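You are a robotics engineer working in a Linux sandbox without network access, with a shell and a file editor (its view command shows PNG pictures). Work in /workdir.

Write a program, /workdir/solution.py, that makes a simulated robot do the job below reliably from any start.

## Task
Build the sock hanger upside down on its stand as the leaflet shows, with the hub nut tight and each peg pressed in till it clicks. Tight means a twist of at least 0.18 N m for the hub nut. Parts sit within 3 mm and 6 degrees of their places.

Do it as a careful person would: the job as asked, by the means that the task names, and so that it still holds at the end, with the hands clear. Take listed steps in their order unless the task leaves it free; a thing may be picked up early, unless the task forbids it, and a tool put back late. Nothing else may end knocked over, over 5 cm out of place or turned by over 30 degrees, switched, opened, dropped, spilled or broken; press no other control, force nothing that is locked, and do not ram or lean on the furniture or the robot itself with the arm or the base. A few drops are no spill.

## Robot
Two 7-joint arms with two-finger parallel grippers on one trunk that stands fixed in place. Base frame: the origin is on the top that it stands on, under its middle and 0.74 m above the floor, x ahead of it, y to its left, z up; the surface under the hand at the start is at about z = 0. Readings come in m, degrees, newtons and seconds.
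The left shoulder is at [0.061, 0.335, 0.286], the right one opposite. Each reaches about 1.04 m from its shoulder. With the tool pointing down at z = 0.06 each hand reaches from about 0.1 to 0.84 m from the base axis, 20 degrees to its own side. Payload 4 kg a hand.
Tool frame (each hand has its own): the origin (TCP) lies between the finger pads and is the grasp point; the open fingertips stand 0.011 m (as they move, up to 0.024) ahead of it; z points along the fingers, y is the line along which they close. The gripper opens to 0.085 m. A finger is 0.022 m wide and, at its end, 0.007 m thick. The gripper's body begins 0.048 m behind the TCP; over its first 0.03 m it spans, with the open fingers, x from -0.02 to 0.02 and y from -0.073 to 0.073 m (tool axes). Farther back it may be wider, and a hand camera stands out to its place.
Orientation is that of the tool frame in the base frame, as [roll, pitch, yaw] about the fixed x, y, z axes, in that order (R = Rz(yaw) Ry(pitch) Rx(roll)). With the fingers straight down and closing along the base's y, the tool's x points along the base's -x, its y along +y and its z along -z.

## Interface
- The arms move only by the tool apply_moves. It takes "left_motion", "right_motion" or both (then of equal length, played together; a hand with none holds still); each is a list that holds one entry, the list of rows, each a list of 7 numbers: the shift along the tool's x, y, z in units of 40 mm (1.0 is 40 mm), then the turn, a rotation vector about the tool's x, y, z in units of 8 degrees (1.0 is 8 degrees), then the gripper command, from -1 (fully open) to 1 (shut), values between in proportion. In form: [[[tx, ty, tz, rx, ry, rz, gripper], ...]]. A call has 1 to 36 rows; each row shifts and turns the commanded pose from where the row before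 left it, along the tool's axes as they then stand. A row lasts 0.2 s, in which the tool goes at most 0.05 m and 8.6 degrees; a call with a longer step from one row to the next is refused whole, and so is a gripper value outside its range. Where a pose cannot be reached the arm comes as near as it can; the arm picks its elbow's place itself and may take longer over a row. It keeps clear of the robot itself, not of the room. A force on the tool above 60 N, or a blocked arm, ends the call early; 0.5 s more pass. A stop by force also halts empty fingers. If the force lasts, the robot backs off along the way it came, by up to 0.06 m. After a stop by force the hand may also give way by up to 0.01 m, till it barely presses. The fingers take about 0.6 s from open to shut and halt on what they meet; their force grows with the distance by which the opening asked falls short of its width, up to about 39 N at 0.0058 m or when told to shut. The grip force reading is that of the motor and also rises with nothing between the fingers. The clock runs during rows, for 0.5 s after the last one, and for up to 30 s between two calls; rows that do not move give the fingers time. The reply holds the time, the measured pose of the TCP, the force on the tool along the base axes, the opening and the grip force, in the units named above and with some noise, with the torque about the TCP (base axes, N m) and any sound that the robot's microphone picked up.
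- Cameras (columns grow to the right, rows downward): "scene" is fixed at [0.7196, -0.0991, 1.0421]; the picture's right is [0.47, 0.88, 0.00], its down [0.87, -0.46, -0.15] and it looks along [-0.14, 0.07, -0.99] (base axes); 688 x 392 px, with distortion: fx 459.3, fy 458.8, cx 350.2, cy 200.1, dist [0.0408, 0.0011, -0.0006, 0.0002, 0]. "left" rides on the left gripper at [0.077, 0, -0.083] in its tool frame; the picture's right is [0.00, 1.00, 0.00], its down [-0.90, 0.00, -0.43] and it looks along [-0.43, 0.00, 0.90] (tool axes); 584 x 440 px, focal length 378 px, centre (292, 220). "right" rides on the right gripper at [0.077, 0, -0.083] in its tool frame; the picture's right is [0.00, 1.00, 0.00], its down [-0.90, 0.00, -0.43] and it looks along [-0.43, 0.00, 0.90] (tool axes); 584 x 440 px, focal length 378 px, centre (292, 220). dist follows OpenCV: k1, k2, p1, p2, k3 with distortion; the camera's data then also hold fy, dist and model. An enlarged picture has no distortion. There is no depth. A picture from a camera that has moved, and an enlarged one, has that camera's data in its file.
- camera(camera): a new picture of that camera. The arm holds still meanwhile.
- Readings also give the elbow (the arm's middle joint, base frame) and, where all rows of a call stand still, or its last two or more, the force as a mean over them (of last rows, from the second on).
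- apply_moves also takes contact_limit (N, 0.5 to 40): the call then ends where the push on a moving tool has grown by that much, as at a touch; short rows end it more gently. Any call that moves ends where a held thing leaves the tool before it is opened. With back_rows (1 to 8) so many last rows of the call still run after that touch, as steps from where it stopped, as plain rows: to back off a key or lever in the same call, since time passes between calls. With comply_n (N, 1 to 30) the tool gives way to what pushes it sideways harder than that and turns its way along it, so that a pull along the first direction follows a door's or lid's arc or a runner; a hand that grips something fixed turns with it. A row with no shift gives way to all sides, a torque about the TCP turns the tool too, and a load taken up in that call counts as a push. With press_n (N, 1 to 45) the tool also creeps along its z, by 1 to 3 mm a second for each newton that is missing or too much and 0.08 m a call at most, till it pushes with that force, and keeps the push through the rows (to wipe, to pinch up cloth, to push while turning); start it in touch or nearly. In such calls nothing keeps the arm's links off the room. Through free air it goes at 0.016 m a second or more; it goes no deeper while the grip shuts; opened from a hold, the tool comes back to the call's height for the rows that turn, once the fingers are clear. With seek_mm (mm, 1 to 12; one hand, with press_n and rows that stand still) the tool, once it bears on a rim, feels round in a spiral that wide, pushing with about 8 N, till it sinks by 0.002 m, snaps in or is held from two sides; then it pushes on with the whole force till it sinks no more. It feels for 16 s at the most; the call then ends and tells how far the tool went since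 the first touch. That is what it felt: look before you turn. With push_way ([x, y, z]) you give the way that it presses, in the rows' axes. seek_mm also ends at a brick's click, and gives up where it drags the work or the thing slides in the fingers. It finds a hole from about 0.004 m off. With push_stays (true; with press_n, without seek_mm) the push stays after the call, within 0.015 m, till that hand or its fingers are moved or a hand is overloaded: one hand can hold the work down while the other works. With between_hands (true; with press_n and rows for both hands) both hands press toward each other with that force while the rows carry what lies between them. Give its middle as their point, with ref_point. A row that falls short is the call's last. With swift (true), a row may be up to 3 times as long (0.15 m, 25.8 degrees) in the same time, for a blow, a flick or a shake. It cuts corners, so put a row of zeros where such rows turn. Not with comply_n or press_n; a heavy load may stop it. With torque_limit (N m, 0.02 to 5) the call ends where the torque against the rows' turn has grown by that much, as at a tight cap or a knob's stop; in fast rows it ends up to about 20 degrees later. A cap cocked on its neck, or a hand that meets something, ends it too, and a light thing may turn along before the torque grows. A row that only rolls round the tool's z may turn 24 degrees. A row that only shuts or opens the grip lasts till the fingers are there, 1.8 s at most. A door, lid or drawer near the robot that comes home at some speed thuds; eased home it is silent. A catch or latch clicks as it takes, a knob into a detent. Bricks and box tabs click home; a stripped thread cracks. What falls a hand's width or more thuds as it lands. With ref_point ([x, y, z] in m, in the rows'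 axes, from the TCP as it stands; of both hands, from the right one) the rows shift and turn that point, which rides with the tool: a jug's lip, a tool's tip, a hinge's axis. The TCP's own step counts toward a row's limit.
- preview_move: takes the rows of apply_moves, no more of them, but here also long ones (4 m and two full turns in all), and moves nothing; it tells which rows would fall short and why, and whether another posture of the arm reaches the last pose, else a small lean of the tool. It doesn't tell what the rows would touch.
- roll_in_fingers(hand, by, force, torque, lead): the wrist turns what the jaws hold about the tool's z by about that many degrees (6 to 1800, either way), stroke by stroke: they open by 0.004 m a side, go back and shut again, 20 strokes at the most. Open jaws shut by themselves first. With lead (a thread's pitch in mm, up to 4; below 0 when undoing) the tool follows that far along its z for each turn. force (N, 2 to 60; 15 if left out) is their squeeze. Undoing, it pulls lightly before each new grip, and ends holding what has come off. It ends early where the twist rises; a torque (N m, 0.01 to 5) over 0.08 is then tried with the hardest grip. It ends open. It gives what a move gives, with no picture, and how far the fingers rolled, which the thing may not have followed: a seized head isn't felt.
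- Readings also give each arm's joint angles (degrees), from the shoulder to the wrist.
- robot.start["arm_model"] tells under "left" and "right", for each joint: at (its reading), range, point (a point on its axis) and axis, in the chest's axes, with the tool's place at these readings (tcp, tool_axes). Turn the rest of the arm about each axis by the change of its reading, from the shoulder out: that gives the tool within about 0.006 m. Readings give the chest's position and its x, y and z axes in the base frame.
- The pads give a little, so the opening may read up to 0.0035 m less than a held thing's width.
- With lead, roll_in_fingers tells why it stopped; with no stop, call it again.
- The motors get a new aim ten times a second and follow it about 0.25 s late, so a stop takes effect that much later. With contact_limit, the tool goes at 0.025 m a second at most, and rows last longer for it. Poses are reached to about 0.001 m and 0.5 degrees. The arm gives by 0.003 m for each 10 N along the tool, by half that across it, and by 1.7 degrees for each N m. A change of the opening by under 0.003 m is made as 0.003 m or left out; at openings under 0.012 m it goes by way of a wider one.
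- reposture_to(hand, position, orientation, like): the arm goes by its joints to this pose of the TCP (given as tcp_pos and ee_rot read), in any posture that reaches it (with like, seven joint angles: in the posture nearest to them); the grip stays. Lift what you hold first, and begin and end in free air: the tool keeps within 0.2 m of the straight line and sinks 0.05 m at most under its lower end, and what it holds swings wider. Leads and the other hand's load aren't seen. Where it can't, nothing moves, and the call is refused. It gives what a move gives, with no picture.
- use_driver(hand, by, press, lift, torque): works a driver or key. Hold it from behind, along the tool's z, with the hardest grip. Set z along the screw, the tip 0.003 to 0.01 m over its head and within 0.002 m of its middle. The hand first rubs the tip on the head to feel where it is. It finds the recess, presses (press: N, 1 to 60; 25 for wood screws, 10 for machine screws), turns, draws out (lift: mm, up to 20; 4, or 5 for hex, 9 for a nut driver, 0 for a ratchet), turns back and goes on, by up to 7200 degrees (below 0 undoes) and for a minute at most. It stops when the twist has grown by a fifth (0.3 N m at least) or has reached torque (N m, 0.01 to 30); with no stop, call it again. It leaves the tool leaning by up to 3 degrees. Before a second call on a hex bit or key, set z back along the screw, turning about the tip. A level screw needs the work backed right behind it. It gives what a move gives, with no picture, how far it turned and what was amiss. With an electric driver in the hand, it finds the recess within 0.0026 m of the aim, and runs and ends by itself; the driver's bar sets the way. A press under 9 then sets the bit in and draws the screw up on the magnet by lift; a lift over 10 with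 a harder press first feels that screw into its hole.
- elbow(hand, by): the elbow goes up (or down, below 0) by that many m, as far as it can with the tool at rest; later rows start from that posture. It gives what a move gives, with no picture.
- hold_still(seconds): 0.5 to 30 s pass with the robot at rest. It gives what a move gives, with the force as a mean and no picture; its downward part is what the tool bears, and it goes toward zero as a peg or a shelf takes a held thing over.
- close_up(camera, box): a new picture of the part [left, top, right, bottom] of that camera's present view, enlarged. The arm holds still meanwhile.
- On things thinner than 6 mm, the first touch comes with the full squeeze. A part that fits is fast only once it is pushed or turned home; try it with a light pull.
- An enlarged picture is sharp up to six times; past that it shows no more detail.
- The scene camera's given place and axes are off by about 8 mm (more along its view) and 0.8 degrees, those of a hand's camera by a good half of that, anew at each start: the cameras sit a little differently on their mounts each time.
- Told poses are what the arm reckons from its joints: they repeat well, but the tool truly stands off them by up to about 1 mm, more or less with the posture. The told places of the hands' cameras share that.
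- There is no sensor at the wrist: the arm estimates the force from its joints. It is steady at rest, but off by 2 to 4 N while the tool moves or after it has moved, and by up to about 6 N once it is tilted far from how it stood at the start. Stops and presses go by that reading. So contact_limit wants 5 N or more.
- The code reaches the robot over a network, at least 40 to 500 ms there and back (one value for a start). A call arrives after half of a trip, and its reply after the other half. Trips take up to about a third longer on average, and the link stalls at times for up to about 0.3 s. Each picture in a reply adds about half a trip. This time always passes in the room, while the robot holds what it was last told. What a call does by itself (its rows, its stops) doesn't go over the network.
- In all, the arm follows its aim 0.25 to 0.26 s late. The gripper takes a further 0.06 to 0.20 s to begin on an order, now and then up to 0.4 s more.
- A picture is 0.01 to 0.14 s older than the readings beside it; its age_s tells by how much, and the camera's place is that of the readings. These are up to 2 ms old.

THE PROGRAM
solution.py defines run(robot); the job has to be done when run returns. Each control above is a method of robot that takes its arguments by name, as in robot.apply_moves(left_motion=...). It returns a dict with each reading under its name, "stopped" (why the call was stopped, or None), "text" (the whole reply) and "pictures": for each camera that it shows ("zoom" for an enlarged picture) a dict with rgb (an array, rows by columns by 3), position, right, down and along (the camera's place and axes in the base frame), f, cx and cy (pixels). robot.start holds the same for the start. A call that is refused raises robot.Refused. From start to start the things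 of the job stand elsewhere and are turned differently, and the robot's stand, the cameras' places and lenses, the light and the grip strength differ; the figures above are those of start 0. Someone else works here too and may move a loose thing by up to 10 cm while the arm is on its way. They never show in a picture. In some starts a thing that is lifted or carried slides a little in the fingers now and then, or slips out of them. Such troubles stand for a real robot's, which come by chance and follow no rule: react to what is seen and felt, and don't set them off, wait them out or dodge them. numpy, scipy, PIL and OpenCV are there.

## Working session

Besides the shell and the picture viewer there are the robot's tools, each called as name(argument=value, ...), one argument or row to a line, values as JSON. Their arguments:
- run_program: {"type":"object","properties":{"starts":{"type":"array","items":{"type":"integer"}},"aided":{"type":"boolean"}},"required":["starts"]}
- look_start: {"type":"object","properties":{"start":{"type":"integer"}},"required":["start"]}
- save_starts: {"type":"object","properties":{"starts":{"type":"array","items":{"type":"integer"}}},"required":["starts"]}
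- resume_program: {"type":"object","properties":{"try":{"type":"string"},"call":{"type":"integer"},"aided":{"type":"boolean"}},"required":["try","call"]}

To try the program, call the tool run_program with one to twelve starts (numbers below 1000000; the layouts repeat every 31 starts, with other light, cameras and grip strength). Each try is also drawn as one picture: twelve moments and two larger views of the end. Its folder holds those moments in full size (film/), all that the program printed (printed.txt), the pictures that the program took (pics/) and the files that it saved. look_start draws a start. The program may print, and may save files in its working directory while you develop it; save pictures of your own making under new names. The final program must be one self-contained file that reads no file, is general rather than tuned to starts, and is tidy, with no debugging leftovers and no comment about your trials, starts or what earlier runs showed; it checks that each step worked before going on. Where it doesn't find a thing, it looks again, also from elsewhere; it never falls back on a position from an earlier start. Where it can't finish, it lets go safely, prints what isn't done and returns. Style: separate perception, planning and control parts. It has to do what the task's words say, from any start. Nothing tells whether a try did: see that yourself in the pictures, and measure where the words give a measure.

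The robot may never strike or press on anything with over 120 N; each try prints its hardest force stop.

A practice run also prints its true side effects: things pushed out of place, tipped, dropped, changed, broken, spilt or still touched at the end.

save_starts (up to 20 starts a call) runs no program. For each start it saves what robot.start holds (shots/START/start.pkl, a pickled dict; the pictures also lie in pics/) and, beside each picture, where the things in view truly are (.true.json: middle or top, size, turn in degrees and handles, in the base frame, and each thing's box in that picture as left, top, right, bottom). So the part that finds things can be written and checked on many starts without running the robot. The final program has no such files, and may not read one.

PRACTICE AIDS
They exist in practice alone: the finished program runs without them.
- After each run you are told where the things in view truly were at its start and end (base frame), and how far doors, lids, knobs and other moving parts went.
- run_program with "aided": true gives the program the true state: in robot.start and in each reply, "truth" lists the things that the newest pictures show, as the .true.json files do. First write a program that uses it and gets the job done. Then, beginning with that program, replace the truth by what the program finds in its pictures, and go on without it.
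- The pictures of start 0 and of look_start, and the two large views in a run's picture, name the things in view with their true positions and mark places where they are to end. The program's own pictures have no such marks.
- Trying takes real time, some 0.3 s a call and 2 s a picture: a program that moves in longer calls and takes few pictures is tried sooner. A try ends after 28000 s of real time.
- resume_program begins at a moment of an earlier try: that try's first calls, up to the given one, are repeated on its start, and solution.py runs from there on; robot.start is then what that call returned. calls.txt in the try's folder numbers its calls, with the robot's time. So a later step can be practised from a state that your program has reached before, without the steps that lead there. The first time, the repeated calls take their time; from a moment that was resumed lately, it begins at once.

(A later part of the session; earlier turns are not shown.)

```bash
cd /workdir && cat src/c_perception.py
```

```text
# =============================================================================
# Perception
# =============================================================================

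class View:
    """A picture, its camera, and the fingers that stand in it."""

    def __init__(self, picture, correction=SAME, opening=None):
        self.tones = picture["rgb"].astype(np.float32)
        axes = np.column_stack([picture[key] for key in ("right", "down", "along")])
        self.told = pose(picture["position"], Rotation.from_matrix(axes).as_matrix())
        self.pose = self.told @ correction
        self.focal = np.array([picture["f"], picture.get("fy", picture["f"])])
        self.centre = np.array([picture["cx"], picture["cy"]]) - 0.5
        self.dist = np.array(picture.get("dist", np.zeros(5)), float)
        self.tool = self.told @ inverse(CAMERA_ON_TOOL)
        self.fingers = [] if opening is None else [gripper(opening).some(FINGERS).at(self.tool)]

    @property
    def eye(self):
        return self.pose[:3, 3]

    def pixels(self, local):
        """Pixels of points given in the camera's axes."""
        x, y = np.moveaxis(local[..., :2] / np.maximum(local[..., 2:], 0.01), -1, 0)
        k1, k2, p1, p2, k3 = self.dist
        r2 = x * x + y * y
        radial = 1 + r2 * (k1 + r2 * (k2 + r2 * k3))
        return np.stack([x * radial + 2 * p1 * x * y + p2 * (r2 + 2 * x * x),
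                         y * radial + p1 * (r2 + 2 * y * y) + 2 * p2 * x * y], axis=-1) * self.focal + self.centre

    def project(self, points):
        return self.pixels(apply(inverse(self.pose), points))

    def contains(self, pixels, margin=0):
        size = np.array(self.tones.shape[1::-1])
        return ((pixels >= margin) & (pixels <= size - 1 - margin)).all(axis=-1)

    def shows(self, points, hidden_by=()):
        points = np.reshape(points, (-1, 3))
        seen = self.contains(self.project(points), 3)
        for solid in self.fingers + list(hidden_by):
            seen &= ~solid.hides(points, self.eye)
        return seen

    def open_area(self, hidden_by):
        """Mask of the picture: 1 where none of the solids stands in the way."""
        mask = np.ones(self.tones.shape[:2], np.float32)
        for solid in self.fingers + list(hidden_by):
            for corners in self.project(solid.corners):
                cv2.fillConvexPoly(mask, cv2.convexHull(np.clip(corners, -1e4, 1e4).astype(np.int32)), 0)
        return mask


def sample(image, pixels):
    """Values of an image at a two-dimensional table of pixels; 0 outside it."""
    return cv2.remap(image, pixels.astype(np.float32), None, cv2.INTER_LINEAR)


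class Plan:
    """A level rectangle of the room, drawn to scale from one view."""

    def __init__(self, view, place, half_length, half_width, step):
        self.place, self.step = place @ shift(-half_length, -half_width), step
        columns, rows = np.meshgrid(np.arange(0, 2 * half_length, step), np.arange(0, 2 * half_width, step))
        self.pixels = view.project(apply(self.place, np.dstack([columns, rows, np.zeros_like(rows)])))

    def draw(self, image):
        return sample(image, self.pixels)

    def pose_at(self, row, column, yaw=0.0):
        return self.place @ shift(column * self.step, row * self.step) @ turn("z", yaw)


# ----- Fitting models to the edges in pictures -----

def find_edges(view, pixels, normals, reach):
    """Offset along each normal of the clearest colour step within reach (px), and its strength."""
    blur = max(0.8, reach / 10)
    half = int(reach + 3 * blur) + 1
    steps = np.arange(-half, half + 1)
    along = normals[:, ::-1] * [1, -1]
    limit = np.array(view.tones.shape[1::-1]) - 1
    profile = np.mean([sample(view.tones, np.clip((pixels + along * side * blur)[:, None]
                                                  + normals[:, None] * steps[:, None], 0, limit))
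                       for side in (-1.5, -0.5, 0.5, 1.5)], axis=0)
    slope = gaussian_filter1d(profile, blur, axis=1, order=1) * blur * 2.5 / (profile.mean(axis=1, keepdims=True) + 30)
    grey = slope.mean(axis=2, keepdims=True)
    strength = np.sqrt(grey[..., 0] ** 2 + 3 * ((slope - grey) ** 2).sum(axis=2))
    inner, offsets = strength[:, 1:-1], steps[1:-1]
    peak = (inner >= strength[:, :-2]) & (inner >= strength[:, 2:]) & (np.abs(offsets) <= reach)
    best = (np.sqrt(inner) * np.exp(-0.5 * (offsets / reach) ** 2) * peak).argmax(axis=1)
    rows = np.arange(len(best))
    before, at, after = (strength[rows, best + k] for k in range(3))
    fine = np.clip(0.5 * (before - after) / np.minimum(before - 2 * at + after, -1e-9), -0.5, 0.5)
    return offsets[best] + fine, at * peak[rows, best]


class Sight:
    """The edges of one shape as they should show in one view, and the picture's edges near them."""

    def __init__(self, view, shape, hidden_by=()):
        self.view, self.shape, self.hidden_by = view, shape, hidden_by

    def lay_out(self, local):
        """Takes the shape's pose in the camera's axes; returns the pixels of its edges."""
        points, ways = self.shape.visible_edges(inverse(local)[:3, 3])
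        seen = self.view.shows(apply(self.view.pose @ local, points), self.hidden_by)
        self.points = points[seen]
        pixels = self.view.pixels(apply(local, self.points))
        ahead = self.view.pixels(apply(local, self.points + ways[seen] * 0.1 * MM))
        self.normals = unit(ahead - pixels)[:, ::-1] * [1, -1]
        return pixels

    def match(self, local, reach):
        pixels = self.lay_out(local)
        self.found, self.strength, self.slack = pixels, np.zeros(0), np.zeros(0)
        if len(pixels):
            reach = float(np.clip(reach * self.view.focal[0] / max(local[2, 3], 0.05), 2.0, 80.0))
            offsets, self.strength = find_edges(self.view, pixels, self.normals, reach)
            self.found, self.slack = pixels + self.normals * offsets[:, None], np.full(len(pixels), reach / 4)

    def misses(self, local):
        return ((self.view.pixels(apply(local, self.points)) - self.found) * self.normals).sum(axis=1)


def fit_edges(sights, locals_of, spread, reaches):
    """Finds the parameters, about 0 within spread, that bring the shapes onto their edges.

    locals_of gives each shape's pose in its camera's axes; reaches (mm) narrow the search step
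    by step. Returns the parameters and the share of the expected edges that were found.
    """
    spread = np.asarray(spread, float)
    x = np.zeros(len(spread))

    def misses(values):
        return np.concatenate([sight.misses(local) for sight, local in zip(sights, locals_of(values))])

    for reach in reaches:
        for sight, local in zip(sights, locals_of(x)):
            sight.match(local, reach * MM)
        strength = np.concatenate([sight.strength for sight in sights])
        slack = np.concatenate([sight.slack for sight in sights])
        if len(strength) < 25:
            return x, 0.0
        base = misses(x)
        slopes = np.column_stack([(misses(x + way * spread * 1e-3) - base) / 1e-3 for way in np.eye(len(x))])
        trust, step = np.minimum(strength / 0.25, 1) ** 2 / (4 * slack) ** 2, np.zeros(len(x))
        for leniency in (4, 2, 1.4, 1, 1, 1):
            weights = trust / (1 + ((base + slopes @ step) / (slack * leniency)) ** 2) ** 2
            step = -np.linalg.solve(slopes.T @ (slopes * weights[:, None]) + np.eye(len(x)),
                                    slopes.T @ (weights * base) + x / spread)
        x = x + step * spread
    return x, float(((np.abs(misses(x)) < 2 * slack) * np.minimum(strength / 0.15, 1)).mean())


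NEAR, FINE = (6, 4.5, 3, 2, 1.5, 1, 0.7, 0.5), (3, 2, 1.5, 1, 0.7, 0.5, 0.5)


def fit_pose(views, shape, guess, spread, reaches=FINE, hidden_by=(), axes=None):
    """Fits a pose near guess. spread holds three shifts (mm) and three turns, along the given
    axes or else the shape's own. Returns the pose and its score."""
    about = guess if axes is None else pose(guess[:3, 3], axes[:3, :3])
    rest = inverse(about) @ guess
    lefts = [inverse(view.pose) @ about for view in views]
    x, score = fit_edges([Sight(view, shape, hidden_by) for view in views],
                         lambda values: [left @ twist(values) @ rest for left in lefts],
                         np.maximum(spread, 1e-3) * [MM, MM, MM, 1, 1, 1], reaches)
    return about @ twist(x) @ rest, score


def search_pose(view, shape, guess, half_range, step, yaws=(0,), hidden_by=()):
    """Of the level shifts and turns of guess, the one whose edges the picture supports best."""
    local = inverse(view.pose) @ guess
    sight = Sight(view, shape, hidden_by)
    if not len(sight.lay_out(local)):
        return guess
    blur = max(1.0, 0.6 * step * view.focal[0] / local[2, 3])
    smooth = cv2.GaussianBlur(np.log(view.tones + 20), (0, 0), blur)
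    slope_x, slope_y = (cv2.Sobel(smooth, cv2.CV_32F, *order, scale=blur / 3.2) for order in ((1, 0), (0, 1)))
    offsets = np.arange(-half_range, half_range + step / 2, step)
    shifts = np.array(list(itertools.product(offsets, offsets, [0.0])))
    best, best_support = guess, -1.0
    for yaw in yaws:
        pixels = view.project(apply(guess @ turn("z", yaw), sight.points) + shifts[:, None])
        across = sample(slope_x, pixels) * sight.normals[:, :1] + sample(slope_y, pixels) * sight.normals[:, 1:]
        support = np.sqrt(np.minimum(np.linalg.norm(across, axis=2), 0.6)).mean(axis=1)
        if support.max() > best_support:
            best, best_support = pose(shifts[support.argmax()]) @ guess @ turn("z", yaw), support.max()
    return best


# ----- The board, the leaflet and the cameras' true places -----

def bar_kernel(length, width, border, yaw, step):
    """Filter for a turned rectangle: the means over it and over a border round it."""
    half = int(np.hypot(length / 2 + border, width / 2 + border) / step) + 1
    y, x = np.mgrid[-half:half + 1, -half:half + 1] * step
    cos, sin = heading(yaw)[:2]
    outside = np.maximum(np.abs(x * cos + y * sin) - length / 2, np.abs(y * cos - x * sin) - width / 2)
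    inner = ramp(outside, step / 2, -step / 2)
    outer = ramp(outside, border + step / 2, border - step / 2) - inner
    return (inner / inner.sum()).astype(np.float32), (outer / outer.sum()).astype(np.float32)


def find_board(view):
    """The brown board on the pale table, from the scene camera. Returns its pose and score."""
    plan = Plan(view, shift(0.5, 0, BOARD_TOP), 0.7, 0.8, 8 * MM)
    warmth = plan.draw(np.log((view.tones[..., 0] + 8) / (view.tones[..., 1] + 8)).clip(-0.1, 0.4))
    best, best_support = None, -1.0
    for yaw in range(0, 180, 3):
        inner, outer = bar_kernel(0.70, 0.33, 0.03, yaw, plan.step)
        support = cv2.filter2D(warmth, -1, inner - outer, borderType=cv2.BORDER_CONSTANT)
        if support.max() > best_support:
            best, best_support = plan.pose_at(*np.unravel_index(support.argmax(), support.shape), yaw), support.max()
    return max((fit_pose([view], BOARD, best @ shift(z=-BOARD_TOP) @ turn("z", flip), (15, 15, 12, 0.7, 0.7, 3),
                         (20, 14, 10, 7, 5, 4, 3)) for flip in (0, 180)), key=lambda fit: fit[1])


def find_leaflet(view, board):
    """The printed sheet that leans behind the board. Returns its pose and score."""
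    light = np.log(view.tones.mean(axis=2) + 20)
    paper = cv2.morphologyEx(light, cv2.MORPH_CLOSE, np.ones((9, 9), np.uint8))
    ink = ramp(paper - light, 0.04, 0.5) * ramp(paper - np.percentile(light, 80), -0.9, -0.5)
    ink = (ink * view.open_area([BOARD.solid.at(board)])).astype(np.float32)
    strokes = np.linspace(PRINTED_STROKES[:, :2], PRINTED_STROKES[:, 2:], 14).reshape(-1, 2)
    strokes = apply(SHEET_ON_LEAFLET, np.column_stack([strokes, np.zeros(len(strokes))]))

    def best_of(places, blur):
        evidence = cv2.GaussianBlur(ink, (0, 0), blur) - cv2.GaussianBlur(ink, (0, 0), 4 * blur)
        support = sample(evidence, view.project([apply(place, strokes) for place in places])).mean(axis=1)
        return places[support.argmax()], float(support.max())

    rough, _ = best_of([board @ turn("z", side) @ flat_pose((x, y, 0), yaw) for side in (0, 180)
                        for yaw in range(-15, 16, 3) for x in np.arange(-0.25, 0.25, 0.012)
                        for y in np.arange(0.165, 0.32, 0.012)], 2.0)
    steps = np.arange(-0.012, 0.013, 0.003)
    return best_of([rough @ flat_pose((x, y, 0), yaw) for x in steps for y in steps for yaw in range(-3, 4)], 1.0)


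def calibrate(views, board):
    """Fits a hand camera's place on its mount to several views of the stand.

    Returns the camera's correction, the poses of board and hub, and the score.
    """
    hub = search_pose(views[0], HUB, board @ HUB_ON_BOARD, 32 * MM, 2 * MM)
    board = flat_pose([*hub[:2, 3], 0], yaw_of(board[:3, 0]))
    sights = [Sight(view, shape) for view in views for shape in (BOARD, HUB)]
    lefts = [inverse(view.told) for view in views]

    def unpack(x):
        placed = board @ flat_pose(x[6:9], x[9])
        return twist(x[:6]), placed, placed @ HUB_ON_BOARD @ flat_pose((x[10], x[11], 0), x[12])

    def locals_of(x):
        correction, *placed = unpack(x)
        return [inverse(correction) @ left @ place for left in lefts for place in placed]

    spread = [5 * MM] * 3 + [0.6] * 3 + [6 * MM, 6 * MM, 3 * MM, 1.0] + [0.5 * MM, 0.5 * MM, 2.0]
    x, score = fit_edges(sights, locals_of, spread, (16, 12, 9, 6, 4, 3, 2, 1.5, 1, 0.7))
    return (*unpack(x), score)


# ----- Loose parts -----

def colour_maps(tones, on_board):
    """For each kind of part, how much each pixel has its colour, from 0 to 1.

    The lit wood of the board serves to take out the colour cast of light and camera.
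    """
    chroma, brightness = -np.diff(np.log(tones + 6), axis=2), tones.max(axis=2)
    wood = chroma[on_board & (brightness > 100)]
    if len(wood) > 500:
        chroma = chroma - np.median(wood, axis=0) + np.float32((0.35, 0.5))
    warm, sunny, lit = chroma[..., 0], chroma[..., 1], ramp(brightness, 22, 36)
    golden = sunny + 0.14 * ramp(brightness, 190, 250)
    return {ARM: lit * ramp(warm, -0.04, -0.2) * ramp(sunny, 0.55, 0.4),
            NUT: ramp(brightness, 60, 100) * ramp(np.hypot(warm - 0.12, sunny - 0.17), 0.28, 0.18),
            YELLOW_PEG: lit * ramp(golden - 1.9 * warm, 0.08, 0.22) * ramp(golden, 0.38, 0.5) * ramp(warm, -0.1, 0),
            RED_PEG: lit * ramp(warm - sunny, 0.12, 0.35) * ramp(sunny, 0.6, 0.45)}


def find_bars(patch, footprint, step):
    """Rectangles of the given size in a map of one colour, as (row, column, yaw, support)."""
    length, width = footprint
    margin = int(length / 2 / step)
    area = length * width / step ** 2
    count, labels, stats, _ = cv2.connectedComponentsWithStats((patch > 0.4).astype(np.uint8))
    kernels = {yaw: inner - 0.5 * outer for yaw in range(0, 180, 6)
               for inner, outer in [bar_kernel(length, width, 5 * MM, yaw, step)]}
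    patch, bars = patch.copy(), []
    for left, top, wide, high, size in stats[1:]:
        if not 0.12 * area < size < 6 * area:
            continue
        top_left = max(top - margin, 0), max(left - margin, 0)
        crop = patch[top_left[0]:top + high + margin, top_left[1]:left + wide + margin]
        while crop[top - top_left[0]:, left - top_left[1]:][:high, :wide].sum() > 0.12 * area:
            supports = np.array([cv2.filter2D(crop, -1, kernel, borderType=cv2.BORDER_CONSTANT)
                                 for kernel in kernels.values()])
            which, row, column = np.unravel_index(supports.argmax(), supports.shape)
            if supports.max() < 0.33:
                break
            yaw = list(kernels)[which]
            bars.append((row + top_left[0], column + top_left[1], yaw, float(supports.max())))
            outline = cv2.boxPoints(((float(column), float(row)), (length / step + 4, width / step + 3), yaw))
            cv2.fillConvexPoly(crop, outline.round().astype(np.int32), 0)
    return bars


def find_discs(patch, tones, usable, step):
    """White discs of the nut's size, lighter than what lies round them, as (row, column, yaw, support)."""
    half = int(34 * MM / step)
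    y, x = np.mgrid[-half:half + 1, -half:half + 1] * step
    radius = np.hypot(x, y) + 1e-9
    disc = (radius < 26 * MM) / np.float32((radius < 26 * MM).sum())
    light = cv2.GaussianBlur(np.log(tones[..., 2] + 20), (0, 0), 0.8)
    slope_x, slope_y = (cv2.Sobel(light, cv2.CV_32F, *order) for order in ((1, 0), (0, 1)))
    weight = cv2.erode(usable, np.ones((5, 5))) / (np.hypot(slope_x, slope_y) + 0.15)
    rims = []
    for yaw in range(0, 360, 45):
        arc = np.exp(-0.5 * ((radius - 29 * MM) / (1.5 * MM)) ** 2)
        arc *= np.abs(wrap(np.degrees(np.arctan2(y, x)) - yaw)) <= 22.5
        cos, sin = heading(yaw)[:2]
        rims.append(-cv2.filter2D((slope_x * cos + slope_y * sin) * weight, -1, arc / arc.sum()))
    support = np.sort(rims, axis=0)[1:5].mean(axis=0) * ramp(cv2.filter2D(patch, -1, disc), 0.4, 0.8)
    peaks = (support > 0.45) & (support >= cv2.dilate(support, np.ones((half, half))))
    return [(row, column, 0.0, float(support[row, column])) for row, column in np.argwhere(peaks)]


def find_parts(view, board, hidden_by, fitted=(), level=19 * MM):
    """Rough places of the loose parts in a view, taken to have their middles on the given level."""
    plan = Plan(view, board @ shift(y=0.04, z=level), 0.52, 0.3, 2 * MM)
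    tones = plan.draw(cv2.GaussianBlur(view.tones, (0, 0), max(0.5, 0.6 * MM * view.focal[0] / view.eye[2])))
    usable = plan.draw(view.open_area(hidden_by))
    on_board = plan.draw(view.open_area([Solid([SLAB]).at(board)])) < 0.5
    parts = []
    for kind, colour in colour_maps(tones, on_board & (usable > 0.5)).items():
        patch = colour * usable * plan.draw(view.open_area([part.solid() for part in fitted if part.kind is kind]))
        hits = find_discs(patch, tones, usable, plan.step) if kind is NUT else find_bars(patch, kind.footprint, plan.step)
        parts += [Part(kind, plan.pose_at(row, column, yaw) @ kind.lies[0], support) for row, column, yaw, support in hits]
    return parts


def locate(views, rough, ground, hidden_by=()):
    """Tries the ways in which a roughly placed part may lie, fits the best and sets it on the ground."""
    kind, eye = rough.kind, views[0].eye

    def lifted(place, rise):
        return pose((place[:3, 3] - eye) * rise / (place[2, 3] - eye[2])) @ place

    def hover(place):
        return ground.gap(kind.solid.at(place))

    best, best_merit = rough.pose, -1.0
    for slide, rise in itertools.product((0, -8, 8, -16, 16), (0, -11)):
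        place = lifted(rough.level_frame() @ shift(x=slide * MM), rise * MM)
        for lie in kind.lies:
            fitted, score = fit_pose(views, kind.shape, place @ lie, (4, 4, 4, 8, 8, 6), NEAR, hidden_by, place)
            merit = score - 0.4 * ramp(abs(hover(fitted)), 4 * MM, 12 * MM)
            if merit > best_merit:
                best, best_merit = fitted, merit
        if rise and best_merit > 0.74:
            break
    best, score = fit_pose(views, kind.shape, best, (3, 3, 3, 6, 6, 6), FINE, hidden_by)
    return Part(kind, lifted(best, -hover(best)) if abs(hover(best)) < 6 * MM else best, score)


def fit_load(view, tool, load):
    """Where a held part sits in the jaws, allowing for its having slid. Returns the load and its score."""
    best, best_score = load.in_hand, -1.0
    pads = shift(z=fingertip(load.width) - 6 * MM)
    slides = [(0, 0, 0), (0, 0, 0)] + list(itertools.product((0, -7, 7), (0, 7, -7), (0, -14, 14, -30, 30)))
    for count, (x, z, pitch) in enumerate(slides):
        guess = pads @ shift(x=x * MM, z=z * MM) @ turn("y", pitch) @ inverse(pads) @ load.in_hand
        fitted, score = fit_pose([view], load.kind.shape, tool @ guess, (3, 0.8, 3, 1, 6, 1),
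                                 NEAR if count else FINE, axes=tool)
        if score > best_score + 0.03:
            best, best_score = inverse(tool) @ fitted, score
        if count and best_score > 0.66:
            break
    return Load(load.kind, best, load.width), best_score
```

```bash
cd /workdir && cat src/d_planning.py
```

```text
# =============================================================================
# Planning
# =============================================================================

STANDOFF = 28 * MM
RELEASE, RECEIVE = 14 * MM, 18 * MM
HIGH = 0.36


@dataclass
class Bench:
    """What is known of the table: where things stand, what lies loose and what is fitted."""

    board: np.ndarray
    leaflet: np.ndarray
    hub: np.ndarray
    loose: list = field(default_factory=list)
    fitted: dict = field(default_factory=dict)

    def ground(self):
        return GROUND.at(self.board)

    def screens(self):
        """What stands up from the table and may hide a part."""
        return [STAND.at(self.board), EASEL.at(self.leaflet)]

    def fixed(self):
        return Solid.union([self.ground(), TRUNK] + self.screens() + [part.solid() for part in self.fitted.values()])

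    def obstacles(self, but=None):
        return Solid.union([self.fixed()] + [part.solid() for part in self.loose if part is not but])

    def seat(self, kind, index):
        if kind in PEG_HOLES:
            return peg_seat(self.fitted[ARM, index].pose, kind)
        return seat_on(self.hub, kind, index)

    def move_hanger(self, change):
        self.hub = change @ self.hub
        for part in self.fitted.values():
            part.pose = change @ part.pose

    def note(self, view, found):
        """Takes the parts found in a view in place of those that it should have shown."""
        screens = self.screens() + [part.solid() for part in self.fitted.values()]

        def in_full_view(part):
            points = apply(part.level_frame(), np.outer((-0.4, 0, 0.4), (part.kind.footprint[0], 0, 0)))
            return view.shows(points, screens).all() and angle_between(view.eye - points[1], UP) < 45

        kept = [part for part in self.loose if not in_full_view(part)]
        self.loose = kept + [part for part in found if in_full_view(part) or not any(
            old.kind is part.kind and spacing_on_plan(old.pose, part.pose) < 40 * MM for old in kept)]


class Reach:
    """Where one arm can bring its tool with the elbow up, and how its last joint then stands."""

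    def __init__(self, start, side):
        model = start["arm_model"][side]
        shoulder, elbow, wrist = np.array(model["point"])[[1, 3, 5]]
        self.shoulder = start["chest position"] + shoulder @ np.array(start["chest axes"])
        self.upper, self.fore, self.hand = np.linalg.norm([elbow - shoulder, wrist - elbow, model["tcp"] - wrist], axis=1)
        wrist_axis, roll_axis = np.array(model["axis"])[5:] @ np.array(model["tool_axes"]).T
        self.roll_sense = np.sign(roll_axis[2])
        self.roll_zero = model["at"][6] + self.roll_sense * yaw_of(wrist_axis)

    def joints_at(self, tool):
        """Places of the elbow and the wrist."""
        wrist = tool[:3, 3] - self.hand * tool[:3, 2]
        span, way = np.linalg.norm(wrist - self.shoulder), unit(wrist - self.shoulder)
        along = (span ** 2 + self.upper ** 2 - self.fore ** 2) / (2 * span)
        rise = np.sqrt(max(self.upper ** 2 - along ** 2, 0.0))
        return self.shoulder + along * way + rise * unit(UP - way * way[2]), wrist

    def strain(self, tool):
        """0 for an easy pose, up to 1 at the limit of the arm."""
        elbow, wrist = self.joints_at(tool)
        span = np.linalg.norm(wrist - self.shoulder) / (self.upper + self.fore)
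        return float(max(ramp(span, 0.86, 0.98), ramp(span, 0.48, 0.37),
                         ramp(angle_between(wrist - elbow, tool[:3, 2]), 95, 115)))

    def roll(self, tool):
        elbow, wrist = self.joints_at(tool)
        return wrap(self.roll_zero - self.roll_sense * yaw_of(np.cross(wrist - elbow, tool[:3, 2]) @ tool[:3, :3]))

    def effort(self, tool, roll_now):
        """A cost for going to a pose: its strain, the way to roll and a last joint near its limit."""
        strain, roll = self.strain(tool), self.roll(tool)
        return np.inf if strain >= 1 else 2 * strain + abs(roll - roll_now) / 180 + 1.5 * ramp(abs(roll), 140, 175)

    def leg(self, start, goal, roll_now):
        """Poses on the straight way to goal, rolling the way round that the last joint allows."""
        poses = glide(start, goal)
        rolls = [self.roll(start)] + [self.roll(tool) for tool in poses]
        roll = roll_now + wrap(np.diff(rolls)).sum()
        turns = round((roll - rolls[-1]) / 360)
        if turns and abs(roll) > 168:
            return glide(start, goal, -360 * turns * self.roll_sense)
        return poses


def glide(start, goal, extra_roll=0.0, step=48 * MM, most_turn=8.4):
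    """Poses, one for each row, on the straight way from start to goal."""
    swing = unit(np.cross(start[:3, 2], goal[:3, 2])) * angle_between(start[:3, 2], goal[:3, 2])
    roll = yaw_of(goal[:3, 0] @ (twist([0, 0, 0, *swing]) @ start)[:3, :3]) + extra_roll
    count = int(np.ceil(max(distance(start, goal) / step, np.hypot(np.linalg.norm(swing), roll) / most_turn, 1)))
    return [pose(start[:3, 3] + share * (goal - start)[:3, 3],
                 (twist([0, 0, 0, *swing * share]) @ start @ turn("z", roll * share))[:3, :3])
            for share in np.arange(1, count + 1) / count]


def at_height(tool, height):
    return shift(z=max(height - tool[2, 3], 0.0)) @ tool


def plan_route(start, goal, body, obstacles, reach, roll_now):
    """Poses from start to goal that keep the body (given in the tool's frame) off the obstacles.

    The way is straight if it can be; else it backs out, crosses at some height and comes in again.
    """
    def clearance(tool):
        return obstacles.near(tool[:3, 3], 0.4).gap(body.at(tool))

    at_start, at_goal = clearance(start), clearance(goal)

    def shortfall(tool):
        wanted = min(18 * MM, at_start + 0.15 * distance(tool, start), at_goal + 0.15 * distance(tool, goal))
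        return max(wanted - 1.5 * MM - clearance(tool), 5 * MM * (reach.strain(tool) >= 1), 0.0)

    options = []
    for out, height, back in itertools.product((0, 0.05, 0.11), (None, 0, 0.16, 0.2, 0.25, 0.31, HIGH), (0, 0.05, 0.11)):
        first, last = start @ shift(z=-out), goal @ shift(z=-back)
        level = [] if height is None else [at_height(tool, max(height, first[2, 3], last[2, 3])) for tool in (first, last)]
        corners = [start]
        for corner in [first] + level + [last, goal]:
            if distance(corner, corners[-1]) > 0.01 * MM or angle(corner, corners[-1]) > 0.01:
                corners.append(corner)
        options.append(corners)
    options.sort(key=lambda corners: sum(distance(a, b) + 0.03 for a, b in zip(corners, corners[1:])))

    best, least = [], np.inf
    for corners in options:
        poses, worst = [start], 0.0
        for corner in corners[1:]:
            leg = reach.leg(poses[-1], corner, roll_now)
            halves = [glide(a, b, step=distance(a, b) / 1.9 + MM)[0] for a, b in zip(poses[-1:] + leg, leg)]
            for tool in leg + halves:
                worst = max(worst, shortfall(tool)) if worst < least else worst
            poses += leg + [corner]
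        if worst < least:
            best, least = poses[1:], worst
        if least == 0:
            break
    return best


def plan_look(spot, yaws, reach, roll_now, bench, rise=0.12):
    """A tool pose from which the hand camera sees a spot, or None. The first yaws are preferred."""
    obstacles = bench.obstacles()
    screens = Solid.union(bench.screens() + [part.solid() for part in bench.fitted.values()])
    around = spot + np.array([(0, 0, 0)] + [0.025 * heading(yaw) for yaw in range(0, 360, 60)])
    toward_shoulder = unit((reach.shoulder - spot) * [1, 1, 0])
    options = []
    for (rank, yaw), higher, lean in itertools.product(enumerate(yaws), (0, 0.04, 0.08, 0.13), (0, 20)):
        way = unit(-UP - np.tan(np.radians(lean)) * toward_shoulder)
        tool = frame(spot - way * (rise + higher), way, heading(yaw))
        hidden = screens.hides(around, (tool @ CAMERA_ON_TOOL)[:3, 3]).mean()
        options.append((reach.effort(tool, roll_now) + 0.7 * (rank // 2) + 15 * higher + lean / 15 + 4 * hidden, tool))
    return next((tool for cost, tool in sorted(options, key=lambda option: option[0])
                 if cost < np.inf and obstacles.gap(gripper(FULL_OPENING).at(tool)) > 15 * MM), None)


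# ----- Grasps -----

@dataclass
class Grasp:
    tool: np.ndarray
    opening: float
    load: Load
    cost: float


def grip_sites(part):
    """Where the jaws may be laid on a part: a frame (z into it, y across it), the width, a cost."""
    place = part.pose
    if part.kind is NUT:
        site, width = (tool_down((0, 0, 9 * MM), 0), NUT.width) if place[2, 2] > 0 else (shift(z=2 * MM), 58 * MM)
        return [(place @ site @ turn("z", yaw), width, 0.0) for yaw in range(0, 180, 30)]
    length, usual_top, other_top = (0, 2, 1) if part.kind is ARM else (2, 0, 1)
    top = usual_top if abs(place[2, usual_top]) > abs(place[2, other_top]) else other_top
    middle = frame(place[:3, 3], -np.sign(place[2, top]) * place[:3, top], place[:3, length])
    if part.kind is ARM:
        width = ARM.width if top == usual_top else 12 * MM
        return [(middle @ shift(x=x * MM, z=-1 * MM), width, abs(x) / 30) for x in (0, 12, -12, 26, -26, 40, -40, 54, -54)]
    width = part.kind.width if top == usual_top else 15 * MM
    across = [(middle @ shift(x=x * MM), width, abs(x - 7) / 15) for x in (7, 3, 10, -4, -12, -20, -28)]
    lengthwise = [(middle @ turn("z", 90) @ shift(x=x * MM), 2 * PEG_HALF_LENGTH, 1 + abs(x) / 6) for x in (0, 4, -4, 7, -7)]
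    return across + lengthwise + [(middle @ shift(x=27 * MM), 16.5 * MM, 3.0)]


def is_ready(load):
    """Whether a part is held so that it can be fitted."""
    most_shift, most_tilt = load.kind.leeway
    offsets = [load.in_hand @ grip for grip in load.kind.grips]
    return any(np.hypot(*offset[:2, 3]) <= most_shift and abs(offset[2, 3]) <= most_shift + 3 * MM
               and angle_between(offset[:3, 2], UP) <= most_tilt and offset[0, 0] > 0.8 for offset in offsets)


def taking_poses(load):
    """Poses, in the holding tool's frame, from which the other hand can take the load ready to be fitted."""
    holder = Solid.union([gripper(load.width), gripper(load.width + RELEASE)])
    taker = Solid.union([gripper(load.kind.width), gripper(load.kind.width + RECEIVE)])
    return [tool for tool in (load.in_hand @ grip for grip in load.kind.grips)
            if angle_between(tool[:3, 2], UP) > 50 and holder.gap(taker.at(tool)) > 0.5 * MM]


def detour_cost(load):
    """What a hold costs in further handling."""
    if is_ready(load):
        return 0.0
    if taking_poses(load):
        return 0.0 if load.kind in PEG_HOLES else 6.0
    return 9.0


def plan_grasp(part, obstacles, reach, roll_now, failed=(), judge=detour_cost, most_cost=np.inf):
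    """The best grasp of a loose part that leaves the fingers some room, or None.

    The tool may pitch about its closing line, and lean across a narrow part, which then rolls
    into line with the pads.
    """
    obstacles = obstacles.near(part.pose[:3, 3], 0.25)
    with_part = Solid.union([obstacles, part.solid()])
    stances = []
    for (site, width, cost), flip, pitch, lean in itertools.product(
            grip_sites(part), (0, 180), (0, 14, -14, 28, -28), (0, 10, -10, 19, -19)):
        if lean and width > ARM.width:
            continue
        tilted = turn("y", pitch) @ shift(z=-fingertip(width))
        square, stance = (site @ turn("z", flip) @ turn("x", by) @ tilted for by in (0, lean))
        cost += abs(pitch) / 14 + abs(lean) / 6 + angle_between(stance[:3, 2], -UP) / 30 + reach.effort(stance, roll_now)
        cost += 3 * sum(distance(stance, tool) < 9 * MM and angle(stance, tool) < 8 for tool in failed)
        stances.append((cost, stance, inverse(square) @ part.pose, width))
    best = None
    for cost, stance, in_hand, width in sorted(stances, key=lambda option: option[0]):
        if cost >= most_cost:
            break
        if obstacles.gap(gripper(width + 4 * MM).at(shift(z=4 * MM) @ stance @ shift(z=-1.5 * MM))) < 1.2 * MM:
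            continue
        cost += judge(Load(part.kind, shift(z=-4 * MM) @ in_hand, width))
        for depth, slack in itertools.product((4.5, 2.5, 0.5, -1.5), (14, 9, 6, 4)):
            total = cost + (4.5 - depth) ** 2 / 12
            if total + (5 - min(slack / 2, 5)) ** 2 / 2 >= most_cost:
                continue
            tool, opening = stance @ shift(z=depth * MM), width + slack * MM
            jaws = gripper(opening)
            room = min(with_part.gap(jaws.at(shift(z=4 * MM) @ tool)) / MM, 5.0)
            total += (5 - room) ** 2 / 2
            if (room >= 1.2 and total < most_cost and obstacles.gap(gripper(width).at(tool)) > 0.5 * MM
                    and all(with_part.gap(jaws.at(tool @ shift(z=-back * MM))) > 0.5 * MM for back in (0, 15, 35, 60))):
                best, most_cost = Grasp(tool, opening, Load(part.kind, shift(z=-depth * MM) @ in_hand, width), total), total
    return best


def beyond_board(point, board):
    """How far a point lies outside the board's outline; below 0 inside."""
    return float((np.abs(apply(inverse(board), point))[:2] - SLAB.max(axis=0)[:2]).max())


def plan_drag(part, bench, reach, roll_now):
    """Where to set the shut fingers on a hemmed-in part, and the shift that draws it clear; or None."""
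    level, solid = part.level_frame(), part.solid()
    fixed, obstacles = bench.fixed().near(level[:3, 3], 0.35), bench.obstacles(but=part).near(level[:3, 3], 0.35)
    sides = obstacles.some(obstacles.corners[..., 2].max(axis=1) > solid.corners[..., 2].min() + 5 * MM)
    snug = min(fixed.gap(solid.at(shift(z=3 * MM))), 0.0) - 0.5 * MM
    pulls = []
    for yaw, length in itertools.product(range(0, 360, 15), (14, 30, 50, 75)):
        pull = heading(yaw) * length * MM
        outside = beyond_board(level[:3, 3] + pull, bench.board)
        if (outside < max(22 * MM, beyond_board(level[:3, 3], bench.board)) and all(
                fixed.gap(solid.at(pose(pull * share + 3 * MM * UP))) > snug for share in (0.15, 0.3, 0.5, 0.75, 1))):
            freedom = min(sides.gap(solid.at(pose(pull))), 50 * MM) / MM
            pulls.append((length / 8 - freedom + 25 * ramp(outside, -25 * MM, 10 * MM), pull))
    top = min(solid.corners[..., 2].max(), level[2, 3] + 15 * MM) - level[2, 3]
    for _, pull in sorted(pulls, key=lambda option: option[0])[:12]:
        touches = []
        for along, yaw, lean in itertools.product((0, 0.2, -0.2), range(0, 360, 30), (0, 15, 30)):
            way = unit(-UP - np.tan(np.radians(lean)) * unit(pull))
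            tip = apply(level, (along * part.kind.footprint[0], 0, top))
            tool = frame(tip - way * fingertip(0), way, heading(yaw))
            touches.append((reach.effort(tool, roll_now) + lean / 10 + 4 * abs(along), tool))
        for cost, tool in sorted(touches, key=lambda option: option[0]):
            stops = [tool @ shift(z=-STANDOFF)] + [pose(pull * share) @ tool for share in (0, 0.5, 1)]
            if cost < np.inf and all(fixed.gap(gripper(0).at(shift(z=6 * MM) @ stop)) > 4 * MM for stop in stops):
                return tool, pull
    return None


def plan_put_aside(load, bench, reach, roll_now, next_reaches):
    """A tool pose that lays the load on a free spot of the board, where one of next_reaches gets it; or None."""
    obstacles = Solid.union([bench.obstacles(), HANGER.at(bench.board @ HUB_ON_BOARD)])
    sides = obstacles.some(obstacles.corners[..., 2].max(axis=1) > bench.board[2, 3] + BOARD_TOP + 4 * MM)
    holds = [lie @ inverse(load.in_hand) for lie in load.kind.lies]
    hold = min(holds, key=lambda tool: tool[2, 2])
    if angle_between(hold[:3, 2], -UP) > 45:
        hold = tool_down((0, 0, 0), 0) @ shift(*-load.in_hand[:3, 3])
    solid = load.kind.solid.at(hold @ load.in_hand)
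    rise = BOARD_TOP - solid.corners[..., 2].min()
    spots = apply(bench.board, [(x, y, rise) for x in np.arange(-0.3, 0.31, 0.02) for y in np.arange(-0.12, 0.121, 0.02)])
    options = []
    for spot in spots[sides.ranges(spots).min(axis=0) > 18 * MM]:
        next_strain = min(other.strain(tool_down(spot, 0)) for other in next_reaches)
        for place in (flat_pose(spot, yaw) for yaw in range(0, 360, 45)):
            cost = reach.effort(place @ hold, roll_now) + 2 * next_strain + 20 * (next_strain > 0.9)
            if cost < np.inf:
                cost += 8 * ramp(sides.near(spot, 0.12).gap(solid.at(place)), 50 * MM, 0)
                options.append((cost + 4 * ramp(beyond_board(spot, bench.board), -75 * MM, -25 * MM) ** 2, place @ hold))
    jaws = gripper(min(load.width + RELEASE, FULL_OPENING))
    return next((tool for _, tool in sorted(options, key=lambda option: option[0])
                 if all(sides.gap(jaws.at(tool @ shift(z=-back))) > 6 * MM for back in (0, 0.03, 0.06))), None)


def plan_handover(load, giver, taker, giver_roll, taker_roll, here, bench):
    """The giver's tool pose and the taker's relative to it, low over the board; or None.

    The two tools form a V, each on the side of its own shoulder.
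    """
    obstacles = bench.obstacles()
    giving = Solid.union([gripper(load.width + RELEASE), load.kind.solid.at(load.in_hand)])
    taking = gripper(load.kind.width + RECEIVE)
    options = []
    for other in taking_poses(load):
        vee = frame(load.in_hand[:3, 3], unit(UP + other[:3, 2] + [1e-3, 0, 0]), UP - other[:3, 2])
        for along, height, swing in itertools.product((-0.22, -0.11, 0, 0.11, 0.22), (0.1, 0.15, 0.2, 0.25), (0, 25, -25)):
            place = tool_down(apply(bench.board, (along, 0, height)), yaw_of(taker.shoulder - giver.shoulder) + swing)
            tool = place @ inverse(vee)
            cost = giver.effort(tool, giver_roll) + taker.effort(tool @ other, taker_roll)
            options.append((cost + 8 * height + 4 * spacing_on_plan(place, here) + abs(swing) / 40, tool, other))
    return next(((tool, other) for cost, tool, other in sorted(options, key=lambda option: option[0])
                 if cost < np.inf and all(obstacles.gap(body.at(place @ shift(z=-back))) > 20 * MM for back in (0, 0.07)
                                          for body, place in ((giving, tool), (taking, tool @ other)))), None)
```

```bash
cd /workdir && cat src/e_control.py
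```

```text
# =============================================================================
# Control
# =============================================================================

class Mishap(Exception):
    """A step went wrong in a way that another attempt may mend."""


class Unfinished(Exception):
    """The job cannot be finished."""


class Link:
    """The robot's controls and its newest readings."""

    def __init__(self, robot):
        self.robot, self.readings = robot, robot.start

    def call(self, control, **arguments):
        try:
            self.readings = getattr(self.robot, control)(**arguments)
        except self.robot.Refused as refusal:
            raise Mishap(f"{control} was refused: {refusal}") from refusal
        return self.readings


class Hand:
    """One arm with its gripper and camera. aim is the pose that it was last told to take."""

    ROW_SHIFT, ROW_TURN, MOST_ROWS = 40 * MM, 8.0, 36
    GIVE = 0.55 * MM  # for each newton
    REST_POSTURE = (0.0, 30.0, -20.0, 80.0, 0.0, 70.0)

    def __init__(self, link, side):
        self.link, self.side = link, side
        self.reach = Reach(link.robot.start, side)
        self.lens = View(link.robot.start["pictures"][side])
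        self.correction = SAME
        self.aim, self.opening, self.load = self.tool, self.gap, None

    def reading(self, name):
        return self.link.readings[f"{self.side}_{name}"]

    @property
    def tool(self):
        return pose(self.reading("tcp_pos"), Rotation.from_euler("xyz", self.reading("ee_rot"), degrees=True).as_matrix())

    @property
    def gap(self):
        return min(self.reading("finger_gap"), FULL_OPENING)

    @property
    def roll(self):
        return self.reading("joint angles")[6]

    def held(self):
        return Part(self.load.kind, self.tool @ self.load.in_hand)

    def body(self):
        """The gripper and its load, in the tool's frame."""
        if self.load:
            return Solid.union([gripper(self.load.width), self.load.kind.solid.at(self.load.in_hand)])
        return Solid.union([gripper(self.gap), gripper(self.opening)])

    # ----- Pictures -----

    def view(self):
        return View(self.link.call("camera", camera=self.side)["pictures"][self.side], self.correction, self.gap)

    def zoom(self, points, margin=12 * MM):
        """An enlarged picture that holds the points."""
        local = apply(inverse(self.tool @ CAMERA_ON_TOOL @ self.correction), np.reshape(points, (-1, 3)))
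        pixels, size = self.lens.pixels(local), np.array(self.lens.tones.shape[1::-1])
        spans = np.ptp(pixels, axis=0) + 2 * margin * self.lens.focal / max(local[:, 2].min(), 0.05)
        half = size / 2 * np.clip((spans / size).max(), 1 / 5, 1)
        middle = np.clip((pixels.min(axis=0) + pixels.max(axis=0)) / 2, half, size - half)
        frame_box = [int(value) for value in (*(middle - half), *(middle + half))]
        picture = self.link.call("close_up", camera=self.side, box=frame_box)["pictures"]["zoom"]
        return View(picture, self.correction, self.gap)

    # ----- Motion -----

    def play(self, poses, **options):
        """Runs the tool through the poses, one row each. Returns why it stopped early, or None."""
        scale = [self.ROW_SHIFT] * 3 + [self.ROW_TURN] * 3
        rows = [[*(untwist(inverse(before) @ after) / scale).tolist(), float(1 - 2 * self.opening / FULL_OPENING)]
                for before, after in zip([self.aim] + poses, poses)]
        for first in range(0, len(rows), self.MOST_ROWS):
            last = min(first + self.MOST_ROWS, len(rows))
            stopped = self.link.call("apply_moves", **{f"{self.side}_motion": [rows[first:last]]}, **options)["stopped"]
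            self.aim = self.tool if stopped else poses[last - 1]
            if self.load and self.gap < 3 * MM:
                raise Mishap(f"the {self.load.kind.name} slipped out of the {self.side} hand")
            if stopped:
                return stopped
        return None

    def is_at(self, goal, most_shift=2.5 * MM, most_turn=1.5):
        return distance(self.tool, goal) < most_shift and angle(self.tool, goal) < most_turn

    def slide(self, goal, exact=False):
        """A short straight move through free air."""
        self.play(glide(self.aim, goal) + [goal])
        if not (self.is_at(goal, 0.6 * MM, 0.8) if exact else self.is_at(goal)):
            self.aim = self.tool
            self.play(glide(self.aim, goal) + [goal])
        if not self.is_at(goal, 5 * MM, 3):
            self.aim = self.tool
            raise Mishap(f"the {self.side} hand was held up")

    def travel(self, goal, obstacles, opening=None):
        """A move on a planned route. If the arm falls short, it tries again from another posture."""
        if opening is not None:
            self.opening = opening
        for attempt in range(4):
            if attempt == 2:
                self.change_posture(at_height(goal, HIGH), obstacles)
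            self.play(plan_route(self.aim, goal, self.body(), obstacles, self.reach, self.roll) or [goal])
            if self.is_at(goal):
                return
            self.aim = self.tool
        raise Mishap(f"the {self.side} hand cannot get to its place")

    def change_posture(self, goal, obstacles):
        """Rises, then goes to a high pose by the joints, in the usual elbow-up posture."""
        top = at_height(self.aim, HIGH)
        self.play(plan_route(self.aim, top, self.body(), obstacles, self.reach, self.roll) or [top])
        self.link.call("reposture_to", hand=self.side, position=goal[:3, 3].tolist(),
                       orientation=Rotation.from_matrix(goal[:3, :3]).as_euler("xyz", degrees=True).tolist(),
                       like=[*self.REST_POSTURE, float(np.clip(self.reach.roll(goal), -170, 170))])
        self.aim = self.tool

    def feel(self, goal, near_enough=2 * MM):
        """Goes toward goal until it touches something. Returns how far it stayed short."""
        way = unit(goal[:3, 3] - self.aim[:3, 3])
        for limit in (6, 7):
            stopped = self.play(glide(self.aim, goal) + [goal], contact_limit=limit)
            short = float((goal - self.tool)[:3, 3] @ way)
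            if not stopped or short < near_enough:
                break
        return short

    def press(self, force, way, **options):
        """Pushes along a direction, then eases off. Returns what was heard."""
        unloaded = np.array(self.reading("ft_force"))
        self.play([self.aim] * 5, press_n=force, push_way=(way @ self.aim[:3, :3]).tolist(), **options)
        heard = str(self.link.readings.get("heard") or "")
        for _ in range(3):
            push = float((unloaded - self.reading("ft_force")) @ way)
            if push < 3:
                break
            self.aim = self.tool
            self.play(glide(self.aim, pose(-way * push * self.GIVE) @ self.aim))
        self.aim = self.tool
        return heard

    def turn_against(self, degrees, torque):
        """Turns about the tool's axis until the twist has grown by torque. Returns whether it did."""
        return bool(self.play(glide(self.aim, self.aim @ turn("z", degrees), most_turn=2), torque_limit=torque))

    # ----- Fingers -----

    def set_opening(self, opening):
        self.opening = float(np.clip(opening, 0, FULL_OPENING))
        self.play([self.aim])

    def shut_on(self, width):
        """Shuts the jaws. Returns whether something of about that width is between them."""
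        self.set_opening(0)
        return -4.5 * MM < self.gap - width < 3.5 * MM

    def release(self):
        self.load = None
        self.set_opening(self.gap + RELEASE)
```

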